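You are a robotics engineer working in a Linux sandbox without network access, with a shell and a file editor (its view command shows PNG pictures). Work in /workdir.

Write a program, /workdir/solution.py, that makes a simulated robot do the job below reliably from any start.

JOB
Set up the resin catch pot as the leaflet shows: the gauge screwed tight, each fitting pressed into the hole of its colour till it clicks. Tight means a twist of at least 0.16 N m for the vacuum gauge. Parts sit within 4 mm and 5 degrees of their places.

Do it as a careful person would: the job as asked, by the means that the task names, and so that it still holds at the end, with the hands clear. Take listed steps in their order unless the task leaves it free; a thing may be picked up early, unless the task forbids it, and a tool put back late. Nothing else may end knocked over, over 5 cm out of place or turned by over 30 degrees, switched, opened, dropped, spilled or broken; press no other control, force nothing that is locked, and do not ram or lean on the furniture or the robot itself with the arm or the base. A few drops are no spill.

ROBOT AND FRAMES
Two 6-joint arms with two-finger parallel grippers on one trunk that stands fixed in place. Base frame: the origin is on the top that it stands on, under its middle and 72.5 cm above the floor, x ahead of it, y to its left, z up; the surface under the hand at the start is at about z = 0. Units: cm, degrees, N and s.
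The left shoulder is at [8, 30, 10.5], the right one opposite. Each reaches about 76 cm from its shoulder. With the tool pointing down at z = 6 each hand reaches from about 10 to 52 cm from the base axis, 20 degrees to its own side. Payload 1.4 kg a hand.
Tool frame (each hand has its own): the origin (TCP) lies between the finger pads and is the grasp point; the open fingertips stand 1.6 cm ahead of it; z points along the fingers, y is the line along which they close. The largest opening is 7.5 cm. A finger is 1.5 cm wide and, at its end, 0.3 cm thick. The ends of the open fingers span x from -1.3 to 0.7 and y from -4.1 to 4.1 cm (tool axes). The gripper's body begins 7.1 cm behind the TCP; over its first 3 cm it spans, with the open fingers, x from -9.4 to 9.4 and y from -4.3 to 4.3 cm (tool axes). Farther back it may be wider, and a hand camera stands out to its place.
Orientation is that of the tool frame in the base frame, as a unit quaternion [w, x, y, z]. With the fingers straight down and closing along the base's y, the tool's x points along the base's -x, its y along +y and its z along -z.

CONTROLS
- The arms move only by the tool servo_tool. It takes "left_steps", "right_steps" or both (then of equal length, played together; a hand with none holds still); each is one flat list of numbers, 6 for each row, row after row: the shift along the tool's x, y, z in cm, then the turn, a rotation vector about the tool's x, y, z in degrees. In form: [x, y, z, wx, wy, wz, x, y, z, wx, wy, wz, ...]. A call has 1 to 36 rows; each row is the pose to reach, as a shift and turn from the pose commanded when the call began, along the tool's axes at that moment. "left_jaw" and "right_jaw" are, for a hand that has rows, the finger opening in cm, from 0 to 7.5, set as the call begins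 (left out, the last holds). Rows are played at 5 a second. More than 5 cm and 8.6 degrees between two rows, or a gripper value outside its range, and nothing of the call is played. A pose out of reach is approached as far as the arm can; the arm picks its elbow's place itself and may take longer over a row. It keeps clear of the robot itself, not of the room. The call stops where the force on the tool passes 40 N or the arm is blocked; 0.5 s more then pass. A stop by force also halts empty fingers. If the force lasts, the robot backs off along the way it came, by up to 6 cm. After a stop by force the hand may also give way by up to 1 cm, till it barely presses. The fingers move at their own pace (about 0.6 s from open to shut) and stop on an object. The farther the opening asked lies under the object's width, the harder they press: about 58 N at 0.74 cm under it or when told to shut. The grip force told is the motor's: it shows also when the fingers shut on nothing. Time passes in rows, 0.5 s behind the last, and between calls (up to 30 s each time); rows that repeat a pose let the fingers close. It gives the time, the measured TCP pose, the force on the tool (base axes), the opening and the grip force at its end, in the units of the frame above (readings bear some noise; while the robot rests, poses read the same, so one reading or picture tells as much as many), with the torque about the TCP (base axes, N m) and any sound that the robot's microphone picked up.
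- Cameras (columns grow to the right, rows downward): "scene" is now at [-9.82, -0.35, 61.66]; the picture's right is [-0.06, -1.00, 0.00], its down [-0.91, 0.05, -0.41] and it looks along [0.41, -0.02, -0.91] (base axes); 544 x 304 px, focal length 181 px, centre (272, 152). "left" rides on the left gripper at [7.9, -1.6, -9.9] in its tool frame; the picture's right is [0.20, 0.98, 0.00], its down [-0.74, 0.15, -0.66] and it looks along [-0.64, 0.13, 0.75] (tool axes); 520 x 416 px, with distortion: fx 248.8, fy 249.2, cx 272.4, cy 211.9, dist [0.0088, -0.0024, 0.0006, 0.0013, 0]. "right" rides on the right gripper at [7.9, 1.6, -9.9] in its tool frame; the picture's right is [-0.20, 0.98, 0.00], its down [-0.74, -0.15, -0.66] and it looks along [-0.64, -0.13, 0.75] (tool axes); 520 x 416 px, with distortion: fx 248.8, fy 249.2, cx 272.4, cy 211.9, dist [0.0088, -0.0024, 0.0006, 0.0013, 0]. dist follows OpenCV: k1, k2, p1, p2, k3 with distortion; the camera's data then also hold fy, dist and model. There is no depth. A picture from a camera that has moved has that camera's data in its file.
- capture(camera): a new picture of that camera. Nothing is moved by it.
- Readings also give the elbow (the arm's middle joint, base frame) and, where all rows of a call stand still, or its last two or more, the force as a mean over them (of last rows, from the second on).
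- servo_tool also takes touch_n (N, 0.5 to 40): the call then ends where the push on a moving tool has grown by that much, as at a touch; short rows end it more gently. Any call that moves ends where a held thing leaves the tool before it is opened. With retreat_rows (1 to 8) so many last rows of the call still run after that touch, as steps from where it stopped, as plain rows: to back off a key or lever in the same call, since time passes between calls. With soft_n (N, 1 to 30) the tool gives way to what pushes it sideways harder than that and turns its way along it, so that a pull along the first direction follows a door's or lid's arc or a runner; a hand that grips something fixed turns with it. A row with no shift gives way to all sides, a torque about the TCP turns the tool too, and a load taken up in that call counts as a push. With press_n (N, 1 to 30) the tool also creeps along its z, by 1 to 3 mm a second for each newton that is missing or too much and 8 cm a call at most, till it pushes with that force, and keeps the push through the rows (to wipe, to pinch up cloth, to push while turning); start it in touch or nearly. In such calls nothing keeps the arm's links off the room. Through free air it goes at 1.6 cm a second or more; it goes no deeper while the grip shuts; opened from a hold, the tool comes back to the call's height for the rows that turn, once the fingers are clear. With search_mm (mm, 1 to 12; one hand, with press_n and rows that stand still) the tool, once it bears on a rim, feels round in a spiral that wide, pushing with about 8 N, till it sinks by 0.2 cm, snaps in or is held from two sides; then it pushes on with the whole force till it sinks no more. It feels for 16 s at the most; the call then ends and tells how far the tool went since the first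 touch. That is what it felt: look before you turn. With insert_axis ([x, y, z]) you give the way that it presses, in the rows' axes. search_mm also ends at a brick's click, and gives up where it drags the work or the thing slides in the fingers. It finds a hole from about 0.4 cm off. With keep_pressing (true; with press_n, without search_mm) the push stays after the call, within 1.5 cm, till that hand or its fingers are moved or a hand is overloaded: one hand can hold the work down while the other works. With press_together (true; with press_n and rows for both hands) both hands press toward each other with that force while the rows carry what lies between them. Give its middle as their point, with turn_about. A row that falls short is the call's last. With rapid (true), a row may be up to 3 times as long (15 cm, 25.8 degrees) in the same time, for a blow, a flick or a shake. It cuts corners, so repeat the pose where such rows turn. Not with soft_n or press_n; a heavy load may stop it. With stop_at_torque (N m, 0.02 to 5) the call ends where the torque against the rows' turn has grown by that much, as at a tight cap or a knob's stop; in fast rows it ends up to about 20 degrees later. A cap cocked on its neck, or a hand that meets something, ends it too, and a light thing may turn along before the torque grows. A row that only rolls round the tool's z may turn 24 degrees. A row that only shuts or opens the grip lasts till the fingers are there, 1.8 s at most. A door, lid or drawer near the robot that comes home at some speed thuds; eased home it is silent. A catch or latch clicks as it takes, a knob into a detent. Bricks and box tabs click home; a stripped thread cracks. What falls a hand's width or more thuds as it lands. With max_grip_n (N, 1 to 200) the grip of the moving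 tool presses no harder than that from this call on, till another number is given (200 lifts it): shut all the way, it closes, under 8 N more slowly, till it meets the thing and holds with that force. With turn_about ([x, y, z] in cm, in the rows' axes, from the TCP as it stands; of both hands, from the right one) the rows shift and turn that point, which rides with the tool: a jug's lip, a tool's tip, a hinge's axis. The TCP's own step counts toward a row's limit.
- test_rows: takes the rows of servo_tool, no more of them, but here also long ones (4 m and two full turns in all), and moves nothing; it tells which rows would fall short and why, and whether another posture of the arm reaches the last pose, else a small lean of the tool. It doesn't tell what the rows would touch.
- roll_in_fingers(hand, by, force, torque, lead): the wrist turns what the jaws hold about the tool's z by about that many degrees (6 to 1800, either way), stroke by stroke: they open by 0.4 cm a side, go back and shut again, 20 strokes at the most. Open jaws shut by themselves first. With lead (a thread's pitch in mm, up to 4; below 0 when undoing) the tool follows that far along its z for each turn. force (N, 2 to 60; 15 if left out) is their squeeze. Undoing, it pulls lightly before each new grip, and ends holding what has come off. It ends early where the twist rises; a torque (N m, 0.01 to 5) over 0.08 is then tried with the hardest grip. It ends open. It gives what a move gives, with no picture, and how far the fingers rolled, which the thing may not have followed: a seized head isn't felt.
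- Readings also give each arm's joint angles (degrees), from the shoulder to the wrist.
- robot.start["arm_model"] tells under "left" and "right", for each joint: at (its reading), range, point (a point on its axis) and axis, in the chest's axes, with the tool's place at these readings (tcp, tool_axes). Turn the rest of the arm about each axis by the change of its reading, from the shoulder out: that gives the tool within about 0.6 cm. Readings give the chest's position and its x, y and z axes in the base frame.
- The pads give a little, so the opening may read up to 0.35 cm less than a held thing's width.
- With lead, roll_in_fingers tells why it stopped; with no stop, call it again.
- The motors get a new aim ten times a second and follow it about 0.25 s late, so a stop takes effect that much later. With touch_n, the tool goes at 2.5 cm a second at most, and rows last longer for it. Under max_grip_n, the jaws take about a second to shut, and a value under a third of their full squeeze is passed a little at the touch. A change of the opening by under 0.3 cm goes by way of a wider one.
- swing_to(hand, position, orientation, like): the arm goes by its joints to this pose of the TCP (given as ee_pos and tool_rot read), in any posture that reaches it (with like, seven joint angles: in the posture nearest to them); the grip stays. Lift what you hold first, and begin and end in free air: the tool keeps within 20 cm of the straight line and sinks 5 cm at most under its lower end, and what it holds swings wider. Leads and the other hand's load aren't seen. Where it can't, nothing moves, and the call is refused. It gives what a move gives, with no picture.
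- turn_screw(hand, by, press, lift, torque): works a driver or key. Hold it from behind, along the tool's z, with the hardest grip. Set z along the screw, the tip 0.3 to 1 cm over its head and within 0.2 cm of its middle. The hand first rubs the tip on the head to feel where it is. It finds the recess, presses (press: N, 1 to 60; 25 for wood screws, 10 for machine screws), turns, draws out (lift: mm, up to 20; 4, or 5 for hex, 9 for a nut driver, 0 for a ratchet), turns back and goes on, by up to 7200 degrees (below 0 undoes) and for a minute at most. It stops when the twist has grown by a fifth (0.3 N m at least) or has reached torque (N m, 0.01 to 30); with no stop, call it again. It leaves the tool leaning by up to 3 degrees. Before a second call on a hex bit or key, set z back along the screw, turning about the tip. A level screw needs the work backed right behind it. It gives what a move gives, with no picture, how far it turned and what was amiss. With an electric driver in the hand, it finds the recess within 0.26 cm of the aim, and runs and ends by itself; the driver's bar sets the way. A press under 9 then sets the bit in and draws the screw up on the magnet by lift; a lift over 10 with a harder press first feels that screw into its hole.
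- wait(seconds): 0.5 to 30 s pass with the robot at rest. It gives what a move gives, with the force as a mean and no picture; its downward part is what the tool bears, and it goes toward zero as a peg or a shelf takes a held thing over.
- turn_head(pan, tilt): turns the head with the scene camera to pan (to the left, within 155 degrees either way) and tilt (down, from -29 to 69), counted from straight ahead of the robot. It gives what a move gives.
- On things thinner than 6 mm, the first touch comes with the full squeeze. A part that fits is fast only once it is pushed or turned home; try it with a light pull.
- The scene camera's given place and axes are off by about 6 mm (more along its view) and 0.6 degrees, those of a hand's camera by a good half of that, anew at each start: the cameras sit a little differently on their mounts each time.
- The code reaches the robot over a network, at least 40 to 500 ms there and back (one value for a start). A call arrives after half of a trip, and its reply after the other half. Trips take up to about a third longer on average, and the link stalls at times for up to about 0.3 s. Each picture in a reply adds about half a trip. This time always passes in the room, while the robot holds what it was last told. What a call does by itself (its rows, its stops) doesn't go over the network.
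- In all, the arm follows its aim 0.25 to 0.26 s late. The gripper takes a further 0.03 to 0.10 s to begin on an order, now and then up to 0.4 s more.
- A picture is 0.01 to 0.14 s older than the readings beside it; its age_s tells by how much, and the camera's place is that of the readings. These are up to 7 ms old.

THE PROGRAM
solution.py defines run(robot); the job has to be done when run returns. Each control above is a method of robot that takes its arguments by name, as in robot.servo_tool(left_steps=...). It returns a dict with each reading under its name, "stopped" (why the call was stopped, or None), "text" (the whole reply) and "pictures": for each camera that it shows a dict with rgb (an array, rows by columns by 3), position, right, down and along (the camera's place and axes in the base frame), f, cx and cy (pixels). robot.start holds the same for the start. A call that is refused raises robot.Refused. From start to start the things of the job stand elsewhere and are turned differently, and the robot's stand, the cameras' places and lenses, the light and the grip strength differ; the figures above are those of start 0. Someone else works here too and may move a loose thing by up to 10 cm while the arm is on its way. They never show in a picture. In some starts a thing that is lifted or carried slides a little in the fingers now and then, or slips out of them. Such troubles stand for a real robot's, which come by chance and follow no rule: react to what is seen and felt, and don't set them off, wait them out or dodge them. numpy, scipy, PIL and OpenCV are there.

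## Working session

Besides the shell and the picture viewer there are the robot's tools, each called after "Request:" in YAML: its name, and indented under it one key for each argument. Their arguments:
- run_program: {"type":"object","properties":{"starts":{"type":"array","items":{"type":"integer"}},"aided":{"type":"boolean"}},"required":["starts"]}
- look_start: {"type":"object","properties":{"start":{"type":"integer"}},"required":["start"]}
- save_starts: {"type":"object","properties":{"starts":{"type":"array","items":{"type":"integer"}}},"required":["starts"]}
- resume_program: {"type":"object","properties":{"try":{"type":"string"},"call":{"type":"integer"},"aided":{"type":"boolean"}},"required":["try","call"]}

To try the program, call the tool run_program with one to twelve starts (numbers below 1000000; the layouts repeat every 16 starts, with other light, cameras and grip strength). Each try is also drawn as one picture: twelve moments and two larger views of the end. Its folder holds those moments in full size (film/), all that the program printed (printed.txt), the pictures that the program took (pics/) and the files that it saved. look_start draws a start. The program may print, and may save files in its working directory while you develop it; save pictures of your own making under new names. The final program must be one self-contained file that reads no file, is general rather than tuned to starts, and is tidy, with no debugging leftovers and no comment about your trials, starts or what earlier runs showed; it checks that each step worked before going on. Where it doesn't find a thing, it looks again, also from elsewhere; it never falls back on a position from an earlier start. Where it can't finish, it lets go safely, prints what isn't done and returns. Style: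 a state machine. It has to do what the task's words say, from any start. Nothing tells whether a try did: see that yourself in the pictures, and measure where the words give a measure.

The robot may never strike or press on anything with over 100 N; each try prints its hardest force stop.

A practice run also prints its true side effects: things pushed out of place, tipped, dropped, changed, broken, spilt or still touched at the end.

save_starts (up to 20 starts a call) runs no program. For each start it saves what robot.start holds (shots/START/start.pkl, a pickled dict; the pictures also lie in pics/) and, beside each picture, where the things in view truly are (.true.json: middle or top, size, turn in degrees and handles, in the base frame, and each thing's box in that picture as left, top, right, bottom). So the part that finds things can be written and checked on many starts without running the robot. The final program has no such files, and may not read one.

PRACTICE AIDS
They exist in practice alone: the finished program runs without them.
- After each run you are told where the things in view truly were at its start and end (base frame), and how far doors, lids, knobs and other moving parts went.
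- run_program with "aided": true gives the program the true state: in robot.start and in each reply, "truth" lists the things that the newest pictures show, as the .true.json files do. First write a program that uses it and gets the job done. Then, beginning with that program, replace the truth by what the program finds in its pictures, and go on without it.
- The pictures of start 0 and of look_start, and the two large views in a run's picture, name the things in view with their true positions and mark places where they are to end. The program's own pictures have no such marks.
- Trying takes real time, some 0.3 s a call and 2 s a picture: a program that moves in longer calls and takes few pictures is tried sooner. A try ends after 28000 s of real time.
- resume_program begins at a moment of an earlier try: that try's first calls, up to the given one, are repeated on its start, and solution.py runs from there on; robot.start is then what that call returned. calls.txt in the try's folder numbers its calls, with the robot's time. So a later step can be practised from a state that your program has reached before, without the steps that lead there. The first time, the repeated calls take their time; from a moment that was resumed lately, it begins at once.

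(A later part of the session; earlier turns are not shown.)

View /workdir/tmp/a.png

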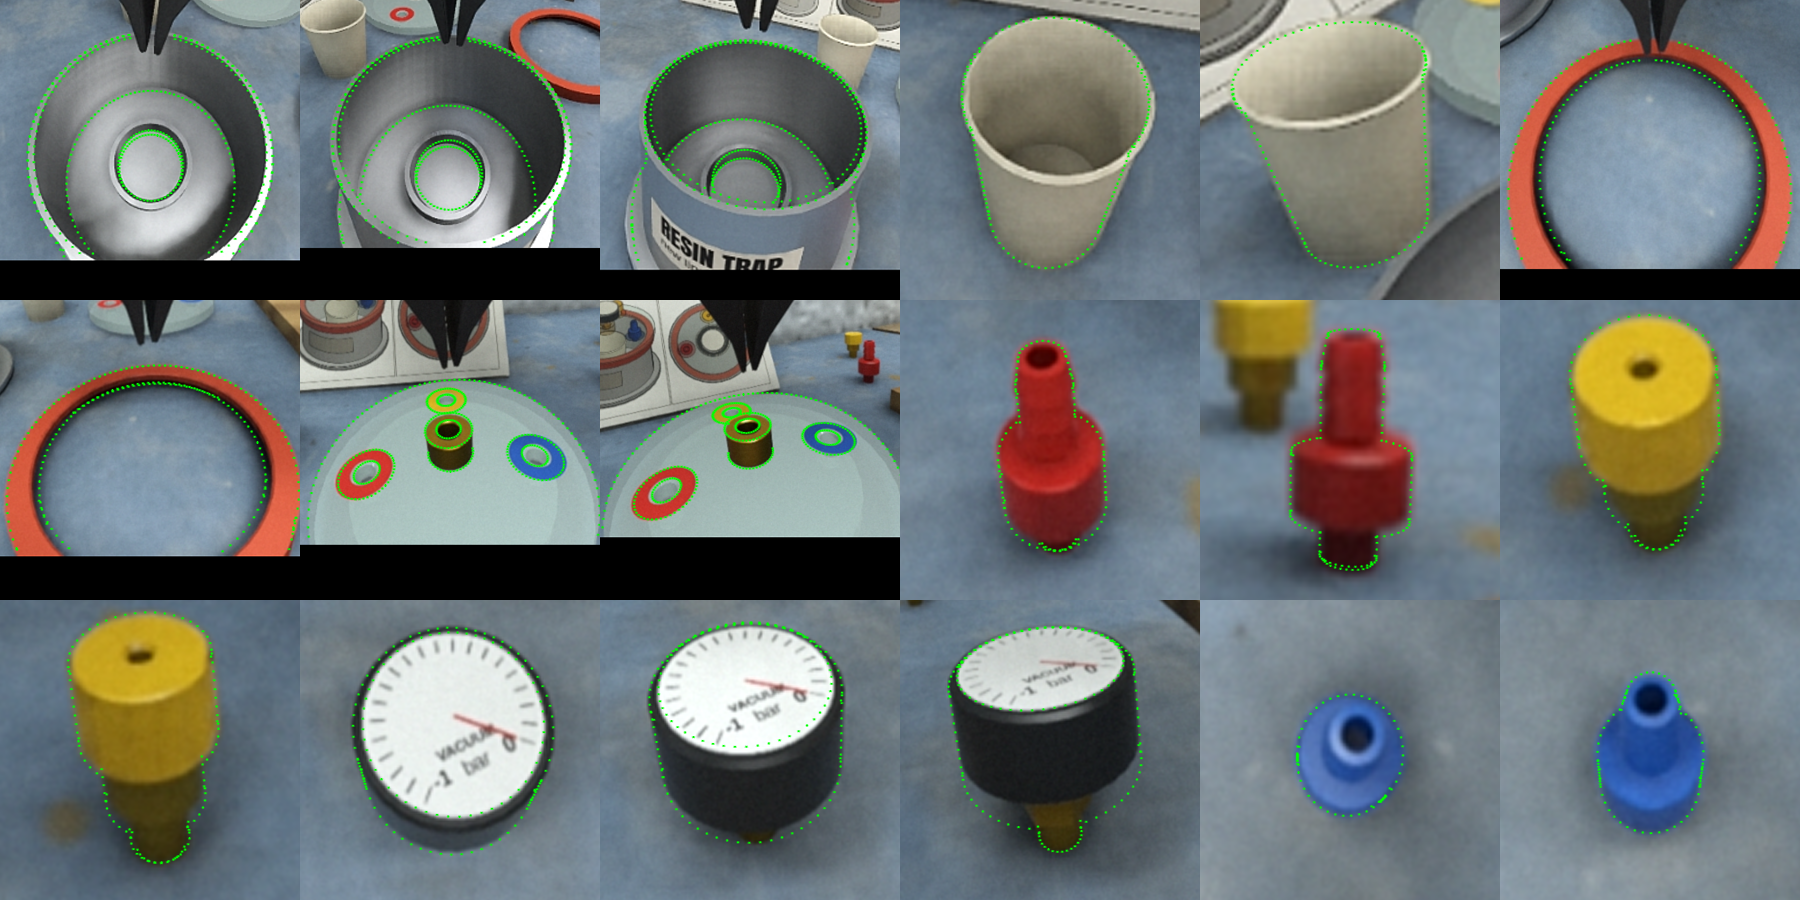

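```bash
cd /workdir && ls -la . src dev runs && wc -l src/*.py dev/*.py
```

```text
.:
total 80
drwxr-xr-x 10 agent agent  4096 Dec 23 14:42 .
drwxr-xr-x 22 root  root   4096 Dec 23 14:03 ..
drwxr-xr-x  2 agent agent  4096 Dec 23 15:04 __pycache__
-rwxr-xr-x  1 agent agent   398 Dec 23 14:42 build.sh
drwxr-xr-x  2 agent agent  4096 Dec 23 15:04 dev
drwxr-xr-x  2 agent agent  4096 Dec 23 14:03 pics
drwxr-xr-x 10 agent agent  4096 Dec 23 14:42 runs
drwxr-xr-x 21 agent agent  4096 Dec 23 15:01 shots
-rw-r--r--  1 agent agent 31436 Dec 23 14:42 solution.py
drwxr-xr-x  2 agent agent  4096 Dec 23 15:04 src
drwxr-xr-x  3 agent agent  4096 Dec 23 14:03 start0
drwxr-xr-x  2 agent agent  4096 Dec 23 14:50 tmp

dev:
total 120
drwxr-xr-x  2 agent agent  4096 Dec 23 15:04 .
drwxr-xr-x 10 agent agent  4096 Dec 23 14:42 ..
-rw-r--r--  1 agent agent  3630 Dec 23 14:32 base0.py
-rw-r--r--  1 agent agent  3775 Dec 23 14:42 e1.py
-rw-r--r--  1 agent agent  2225 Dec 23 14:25 fit0.py
-rw-r--r--  1 agent agent  1724 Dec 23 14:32 fit1.py
-rw-r--r--  1 agent agent  2078 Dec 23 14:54 fit2.py
-rw-r--r--  1 agent agent  1294 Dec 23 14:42 hooks.py
-rw-r--r--  1 agent agent   781 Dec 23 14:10 k0.py
-rw-r--r--  1 agent agent 42858 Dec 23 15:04 lib.py
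-rw-r--r--  1 agent agent   957 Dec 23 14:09 mont.py
-rw-r--r--  1 agent agent  1370 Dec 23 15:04 planes.py
-rw-r--r--  1 agent agent  5039 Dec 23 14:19 sfm.py
-rw-r--r--  1 agent agent   354 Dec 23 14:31 st.py
-rw-r--r--  1 agent agent   561 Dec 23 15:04 t.py
-rw-r--r--  1 agent agent   660 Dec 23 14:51 t2.py
-rw-r--r--  1 agent agent   561 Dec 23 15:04 t3.py
-rw-r--r--  1 agent agent  1060 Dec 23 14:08 tab.py
-rw-r--r--  1 agent agent  2011 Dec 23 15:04 ut.py

runs:
total 40
drwxr-xr-x 10 agent agent 4096 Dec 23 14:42 .
drwxr-xr-x 10 agent agent 4096 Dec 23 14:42 ..
drwxr-xr-x  3 agent agent 4096 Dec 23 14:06 002_start1
drwxr-xr-x  4 agent agent 4096 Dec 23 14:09 003_start0
drwxr-xr-x  4 agent agent 4096 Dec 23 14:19 004_start0
drwxr-xr-x  4 agent agent 4096 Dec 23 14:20 004_start16
drwxr-xr-x  4 agent agent 4096 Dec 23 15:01 005_start1002
drwxr-xr-x  4 agent agent 4096 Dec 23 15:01 005_start5007
drwxr-xr-x  4 agent agent 4096 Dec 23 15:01 005_start9
drwxr-xr-x  4 agent agent 4096 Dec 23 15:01 006_start0

src:
total 60
drwxr-xr-x  2 agent agent  4096 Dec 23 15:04 .
drwxr-xr-x 10 agent agent  4096 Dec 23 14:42 ..
-rw-r--r--  1 agent agent  3372 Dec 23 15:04 00_head.py
-rw-r--r--  1 agent agent  4695 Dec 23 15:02 10_kin.py
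-rw-r--r--  1 agent agent  8249 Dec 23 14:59 20_arm.py
-rw-r--r--  1 agent agent 13601 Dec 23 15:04 30_view.py
-rw-r--r--  1 agent agent 11614 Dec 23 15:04 40_shapes.py
   127 src/00_head.py
   103 src/10_kin.py
   160 src/20_arm.py
   254 src/30_view.py
   190 src/40_shapes.py
    63 dev/base0.py
    61 dev/e1.py
    37 dev/fit0.py
    28 dev/fit1.py
    31 dev/fit2.py
    25 dev/hooks.py
    16 dev/k0.py
   872 dev/lib.py
    17 dev/mont.py
    17 dev/planes.py
    74 dev/sfm.py
     6 dev/st.py
     9 dev/t.py
     9 dev/t2.py
     9 dev/t3.py
    17 dev/tab.py
    38 dev/ut.py
  2163 total
```

```bash
cd /workdir && cat src/00_head.py src/10_kin.py src/20_arm.py
```

```text
"""Sets up the resin catch pot: liner cup, rim seal, lid, vacuum gauge, three fittings.

Lengths are in cm, angles in degrees, forces in N, all in the robot's base frame.
"""
import itertools
from dataclasses import dataclass, field
from functools import cached_property

import cv2
import numpy as np
from scipy import ndimage, sparse
from scipy.sparse.csgraph import connected_components
from scipy.spatial.transform import Rotation


class Setback(Exception):
    """A step did not work and may be tried again."""


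# ---------------------------------------------------------------- geometry

UP = np.array([0.0, 0.0, 1.0])
FINGERS_DOWN = np.diag([-1.0, 1.0, -1.0])
norm = np.linalg.norm


def unit(v):
    return v / np.maximum(norm(v, axis=-1, keepdims=True), 1e-9)


def about_axis(index, angle):
    """Rotation matrices about a coordinate axis."""
    c, s = np.cos(np.radians(angle)), np.sin(np.radians(angle))
    i, j = (index + 1) % 3, (index + 2) % 3
    m = np.zeros(np.shape(angle) + (3, 3))
    m[..., index, index] = 1
    m[..., i, i] = m[..., j, j] = c
    m[..., i, j], m[..., j, i] = -s, s
    return m


def rot_x(angle):
    return about_axis(0, angle)


def rot_y(angle):
    return about_axis(1, angle)


def rot_z(angle):
    return about_axis(2, angle)


def rotation(vector):
    return Rotation.from_rotvec(vector, degrees=True).as_matrix()


def turn_of(matrix):
    return Rotation.from_matrix(matrix).as_rotvec(degrees=True)


def angle_between(a, b):
    return np.degrees(np.arccos(np.clip(unit(a) @ unit(b), -1, 1)))


def aligning(a, b):
    """The smallest rotation that takes direction a to direction b."""
    return rotation(unit(np.cross(a, b)) * angle_between(a, b))


def across(axis):
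    """Two unit vectors square to an axis and to each other."""
    first = unit(np.cross(axis, np.eye(3)[np.argmin(np.abs(axis))]))
    return first, np.cross(axis, first)


def heading(v):
    return np.degrees(np.arctan2(v[..., 1], v[..., 0]))


def level(angle):
    """The horizontal unit vector of a heading."""
    return rot_z(angle)[..., 0]


def wrapped(angle):
    return (angle + 180) % 360 - 180


def skew(v):
    return np.cross(np.eye(3), v[..., None, :])


def attitude(yaw, pitch, roll=0.0):
    """Tool axes with the fingers leaning by pitch from straight down toward the heading yaw."""
    return rot_z(yaw) @ rot_y(-pitch) @ FINGERS_DOWN @ rot_z(roll)


@dataclass
class Pose:
    """A place p and axes R; both may also be stacks."""
    p: np.ndarray
    R: np.ndarray

    def __getitem__(self, index):
        return Pose(self.p[index], self.R[index])

    def at(self, local):
        return self.p + self.R @ np.asarray(local, float)

    def local(self, points):
        return (points - self.p) @ self.R

    def shifted(self, shift):
        return Pose(self.p + shift, self.R)

    def turned(self, matrix, centre):
        return Pose(centre + (self.p - centre) @ matrix.T, matrix @ self.R)

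    def toward(self, other, shares):
        """The poses at these shares of the straight way to another."""
        shares = np.asarray(shares)[:, None]
        return Pose(self.p + shares * (other.p - self.p), rotation(shares * turn_of(other.R @ self.R.T)) @ self.R)

    def gap(self, other):
        """Distance and angle to another pose."""
        return norm(other.p - self.p), norm(turn_of(other.R @ self.R.T))
# ---------------------------------------------------------------- kinematics

SIDE = {"left": 1, "right": -1}
LOWEST = np.array([-148.0, -88, -88, -178, -88, -118])
HIGHEST = np.array([148.0, 118, 85, -2, 88, 118])
JOINT_AXES = (2, 1, 1, 1, 0, 2)
LINKS = np.array([[2, 0, 0], [0, 0, 26.4], [24.5, 0, 6], [0, 0, -7.4], [0, 0, 0], [-4.4, 0, -16.63]])
LINK_WEIGHTS = np.array([0, 14.7, 9.8, 4.6, 3.9, 8.8])


def arm_base(side):
    return np.array([6.0, 30.0 * SIDE[side], 10.5])


def chain(side, q):
    """Tool pose, joint places and joint axes for joint angles q (or a stack of them)."""
    p, R = np.broadcast_to(arm_base(side), q.shape[:-1] + (3,)), np.eye(3)
    places, axes = [], []
    for joint, index in enumerate(JOINT_AXES):
        R = R @ about_axis(index, q[..., joint])
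        places.append(p)
        axes.append(R[..., index])
        p = p + R @ LINKS[joint]
    return Pose(p, R @ FINGERS_DOWN), np.stack(places, -2), np.stack(axes, -2)


def forward(side, q):
    return chain(side, q)[0]


def inverse(side, pose):
    """Joint angles for a tool pose (or a stack of them); NaN where it is out of reach."""
    wrist = pose.at(LINKS[5]) - arm_base(side)
    swivel = heading(wrist)
    m = rot_z(-swivel) @ pose.R @ FINGERS_DOWN
    pitch = np.arctan2(m[..., 0, 2], m[..., 2, 2])
    lean = -np.arcsin(np.clip(m[..., 1, 2], -1, 1))
    roll = np.arctan2(m[..., 1, 0], m[..., 1, 1])
    out = norm(wrist[..., :2], axis=-1) - LINKS[0, 0] - LINKS[3, 2] * np.sin(pitch)
    high = wrist[..., 2] - LINKS[3, 2] * np.cos(pitch)
    upper, fore = norm(LINKS[1]), norm(LINKS[2])
    cosine = (out ** 2 + high ** 2 - upper ** 2 - fore ** 2) / (2 * upper * fore)
    bend = np.arccos(np.where(np.abs(cosine) < 0.985, cosine, np.nan))
    shoulder = np.arctan2(out, high) - np.arctan2(fore * np.sin(bend), upper + fore * np.cos(bend))
    elbow = bend - np.arctan2(LINKS[2, 0], LINKS[2, 2])
    return np.degrees(np.stack([np.radians(swivel), shoulder, elbow, pitch - shoulder - elbow, lean, roll], -1))


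def joint_room(q):
    """How far the joints are from their nearest limit; very negative where there is no solution."""
    return np.nan_to_num(np.minimum(q - LOWEST, HIGHEST - q), nan=-99).min(-1)


def jacobian(side, q, point):
    """Shift (cm) of a point of the hand and turn (degrees) of the hand for a degree of each joint."""
    _, places, axes = chain(side, q)
    return np.vstack([np.radians(np.cross(axes, point - places)).T, axes.T])


def weight_torques(side, q):
    """The torque (N m) of the arm's own weight on each joint."""
    pose, places, axes = chain(side, q)
    ends = np.concatenate([places[..., 1:, :], (places[..., 5, :] + 14 * pose.R[..., 2])[..., None, :]], -2)
    weights = LINK_WEIGHTS[:, None]
    beyond = np.triu(np.ones((6, 6)))
    lever = beyond @ (weights * (places + ends) / 2) - beyond @ weights * places
    return (np.cross(lever, -UP) * axes).sum(-1) / 100


class ArmErrors:
    """How an arm and its camera truly lie against their readings.

    Rows of values: joint offsets, sag under weight, shift and turn of the arm's foot and of the camera's mount.
    """
    EXPECTED = np.array([[0.0] * 6, [0, 0.03, 0.08, 0.3, 0.45, 0], [0, 0, 0, 0, -0.5, 0], [0.0] * 6])
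    SPREAD = np.array([[1.5] * 3 + [2.5] * 3, [0.01, 0.03, 0.05, 0.15, 0.2, 0.01],
                       [0.3, 0.3, 0.3, 1.0, 1.0, 0.01], [0.4] * 3 + [0.35] * 3])
    BACKLASH = np.array([0.17, 0.15, 0.15, 0.15, 0.14, 0.1])

    def __init__(self, side):
        self.side = side
        self.values = self.EXPECTED.copy()

    def joint_errors(self, q, drive, values):
        load = weight_torques(self.side, q)
        leaning = np.tanh(load / 0.15)
        return values[0] + values[1] * load + self.BACKLASH * (leaning - (1 - np.abs(leaning)) * drive)

    def tool(self, q, drive, values=None):
        """The true tool pose at readings q; drive is the way that each joint last turned."""
        values = self.values if values is None else values
        pose = forward(self.side, q + self.joint_errors(q, drive, values))
        return pose.turned(rotation(values[2, 3:]), arm_base(self.side)).shifted(values[2, :3])

    def mount(self, told, values=None):
        slip = (self.values if values is None else values)[3]
        return Pose(told.p + slip[:3], rotation(slip[3:]) @ told.R)

    def readings_for(self, pose, drive=0.0):
        """What the joints read when the tool truly has this pose."""
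        foot = self.values[2]
        true = inverse(self.side, pose.shifted(-foot[:3]).turned(rotation(-foot[3:]), arm_base(self.side)))
        return true - self.joint_errors(true - self.joint_errors(true, drive, self.values), drive, self.values)
# ---------------------------------------------------------------- moving an arm

STIFFNESS = np.radians([80.0, 80, 80, 10, 10, 10])      # N m for a degree that a joint trails its aim
FRICTION_LAG = np.array([0.45, 1.1, 0.85, 1.35, 0.85, 0.85])
WIDE = 7.5


class Arm:
    """One arm, moved by true poses. Its aim leads each joint by as much as friction holds it back."""

    def __init__(self, robot, side):
        self.robot, self.side = robot, side
        self.base = arm_base(side)
        self.errors = ArmErrors(side)
        self.drive = np.zeros(6)
        self.lag = np.stack([np.zeros(6), FRICTION_LAG], 1)
        self.lag_doubt = np.tile(np.diag([0.5, 0.1]), (6, 1, 1))
        self.sounds = ""
        self.load = None
        self.q = None
        self.read(robot.start)
        self.aim, self.aim_known = self.q.copy(), False
        tool, camera = forward(side, self.q), told_pose(robot.start["pictures"][side])
        self.told_mount = Pose(tool.local(camera.p), tool.R.T @ camera.R)

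    def note(self, q):
        if self.q is not None:
            q = np.where(np.isnan(q), self.q, q)
            self.drive = np.clip(self.drive + (q - self.q) / 0.2, -1, 1)
        self.q = q

    def read(self, reply):
        sign, angles = SIDE[self.side], reply[self.side + "_joint angles"]
        q = np.array([-sign * angles[0], angles[1], angles[3] - 90, angles[4] - 90,
                      sign * (angles[5] - 90), sign * angles[6]])
        place = forward(self.side, q).p
        self.note(q + np.linalg.pinv(jacobian(self.side, q, place)[:3]) @ (reply[self.side + "_ee_pos"] - place))
        self.width = reply[self.side + "_width"]
        self.squeeze = reply[self.side + "_finger_force"]
        self.force = np.array(reply[self.side + "_wrist_force"])
        self.torque = np.array(reply[self.side + "_wrist_torque"])
        self.sounds += "".join(line for line in reply["text"].lower().splitlines() if "sound" in line or "heard" in line)

    @property
    def pose(self):
        return self.errors.tool(self.q, self.drive)

    @property
    def mount(self):
        return self.errors.mount(self.told_mount)

    def look(self):
        """Takes a picture; the camera's place in it is also the freshest reading of the joints."""
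        picture = self.robot.capture(camera=self.side)["pictures"][self.side]
        camera = told_pose(picture)
        axes = camera.R @ self.told_mount.R.T
        self.note(inverse(self.side, Pose(camera.p - axes @ self.told_mount.p, axes)))
        return View(picture, self)

    def fix_aim(self):
        """Gives the motors an absolute aim, from which later rows can be counted. Needs free air."""
        aim = np.clip(self.aim, LOWEST + 2, HIGHEST - 2)
        pose = forward(self.side, aim)
        self.read(self.robot.swing_to(hand=self.side, position=pose.p.tolist(),
                                      orientation=np.roll(Rotation.from_matrix(pose.R).as_quat(), 1).tolist()))
        self.aim, self.aim_known = aim, True
        self.lag_doubt[:, 0, 0] += 0.5

    def play(self, aims, jaw=None, **options):
        """Plays a list of joint aims as rows of servo_tool."""
        rows = [self.aim]
        for aim in np.clip(aims, LOWEST, HIGHEST):
            far, turn = forward(self.side, rows[-1]).gap(forward(self.side, aim))
            rows += list(np.linspace(rows[-1], aim, 2 + int(max(far / 4.6, turn / 8.0)))[1:])
        for first in range(1, len(rows), 36):
            batch = np.array(rows[first:first + 36])
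            start, poses = forward(self.side, self.aim), forward(self.side, batch)
            steps = np.hstack([start.local(poses.p), turn_of(start.R.T @ poses.R)])
            arguments = {self.side + "_steps": steps.ravel().tolist(), **options}
            if jaw is not None:
                arguments[self.side + "_jaw"] = float(np.clip(jaw, 0, WIDE))
            reply = self.robot.servo_tool(**arguments)
            self.read(reply)
            self.aim = batch[-1]
            if reply["stopped"]:
                self.aim, self.aim_known = self.q + self.lag[:, 0], False
                raise Setback(f"the {self.side} arm was stopped: {reply['stopped']}")

    def lead(self, direction):
        return self.lag[:, 0] + self.lag[:, 1] * direction

    def learn_lag(self, travel, direction):
        """A Kalman step for each joint's lag: its middle, and half the width of its friction band."""
        self.lag_doubt[:, 0, 0] += 0.002 + (np.abs(travel).max() / 70) ** 2
        self.lag_doubt[:, 1, 1] += 0.0005 + (np.abs(travel).max() / 400) ** 2
        for joint in np.flatnonzero((direction != 0) & (np.abs(travel) > 0.25)):
            row, doubt = np.array([1.0, direction[joint]]), self.lag_doubt[joint]
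            gain = doubt @ row / (row @ doubt @ row + 0.02)
            self.lag[joint] += gain * (self.aim[joint] - self.q[joint] - row @ self.lag[joint])
            self.lag_doubt[joint] = doubt - np.outer(gain, row @ doubt)
        self.lag[:, 1] = np.clip(self.lag[:, 1], 0.3 * FRICTION_LAG, 2.5 * FRICTION_LAG)

    def follow(self, path, free=True, **options):
        """Takes the joints along a list of readings; free says that the hand touches nothing."""
        start, before, aims = self.q, self.q, []
        pull = np.clip((self.aim - self.q - self.lag[:, 0]) / self.lag[:, 1], -1, 1)
        run = np.zeros(6)
        for q in path:
            pull = np.clip(pull + (q - before) / 0.08, -1, 1)
            run = np.where(run * (q - before) < 0, 0, run) + q - before
            aims.append(q + self.lead(pull))
            before = q
        self.play(aims + aims[-1:], **options)
        direction = np.sign(run) * (np.abs(run) > 0.6)
        self.drive = np.where(direction != 0, direction, self.drive)
        if free:
            travel = self.q - start
            self.learn_lag(travel, np.where(np.abs(path[-1] - start) < 0.6, np.sign(travel), direction))

    def path_to(self, goal, speed):
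        """Readings along the straight way to a pose, at about speed cm a row and easing in and out."""
        start = self.pose
        far, turn = start.gap(goal)
        count = 1 + int(1.3 * max(far / speed, turn / (2.3 * speed)))
        even = np.arange(1, count + 1) / count
        path = self.errors.readings_for(start.toward(goal, even - 0.08 * np.sin(2 * np.pi * even)), self.drive)
        if np.isnan(path).any():
            raise Setback(f"the {self.side} arm cannot reach that far")
        last_step = path[-1] - (path[-3] if count > 2 else self.q)
        path[-1] = self.errors.readings_for(goal, np.clip(self.drive + last_step / 0.2, -1, 1))
        return path

    def move(self, goal, speed=3.0, free=True, **options):
        self.follow(self.path_to(goal, speed), free, **options)

    def sweep(self, goal, **options):
        """Goes to joint readings, all joints evenly."""
        count = 2 + int(np.abs((goal - self.q) * [1.2, 1.2, 1, 1, 1, 1]).max() / 5)
        even = np.arange(1, count + 1) / count
        self.follow(self.q + np.outer(even - 0.08 * np.sin(2 * np.pi * even), goal - self.q), **options)

    def settle(self, goal, point=(0, 0, 0), within=0.1, tries=6):
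        """Nudges the joints till a point of the tool frame is where it would be in the goal pose."""
        for _ in range(tries):
            pose = self.pose
            miss = np.r_[goal.at(point) - pose.at(point), turn_of(goal.R @ pose.R.T)]
            log("settle", miss, self.aim - self.q)  #DBG
            if norm(miss[:3]) < within and norm(miss[3:]) < max(0.8, 6 * within):
                return
            weights = np.array([1, 1, 1, 0.1, 0.1, 0.1])
            slope = weights[:, None] * jacobian(self.side, self.q, pose.at(point))
            used = np.ones(6, bool)
            for least in (0.06, 0.12, 0.16):
                step = np.linalg.solve((slope * used).T @ (slope * used) + 0.002 * np.eye(6), (slope * used).T @ (weights * miss))
                used = np.abs(step) >= min(least, np.abs(step).max())
            step = used * np.sign(step) * np.maximum(np.abs(step), 0.16)
            self.follow(self.q + np.outer([0.5, 1.0], step))

    def set_jaw(self, width, grip=200.0):
        self.play([self.aim] * (7 if grip < 200 else 3), jaw=width, max_grip_n=grip)
```

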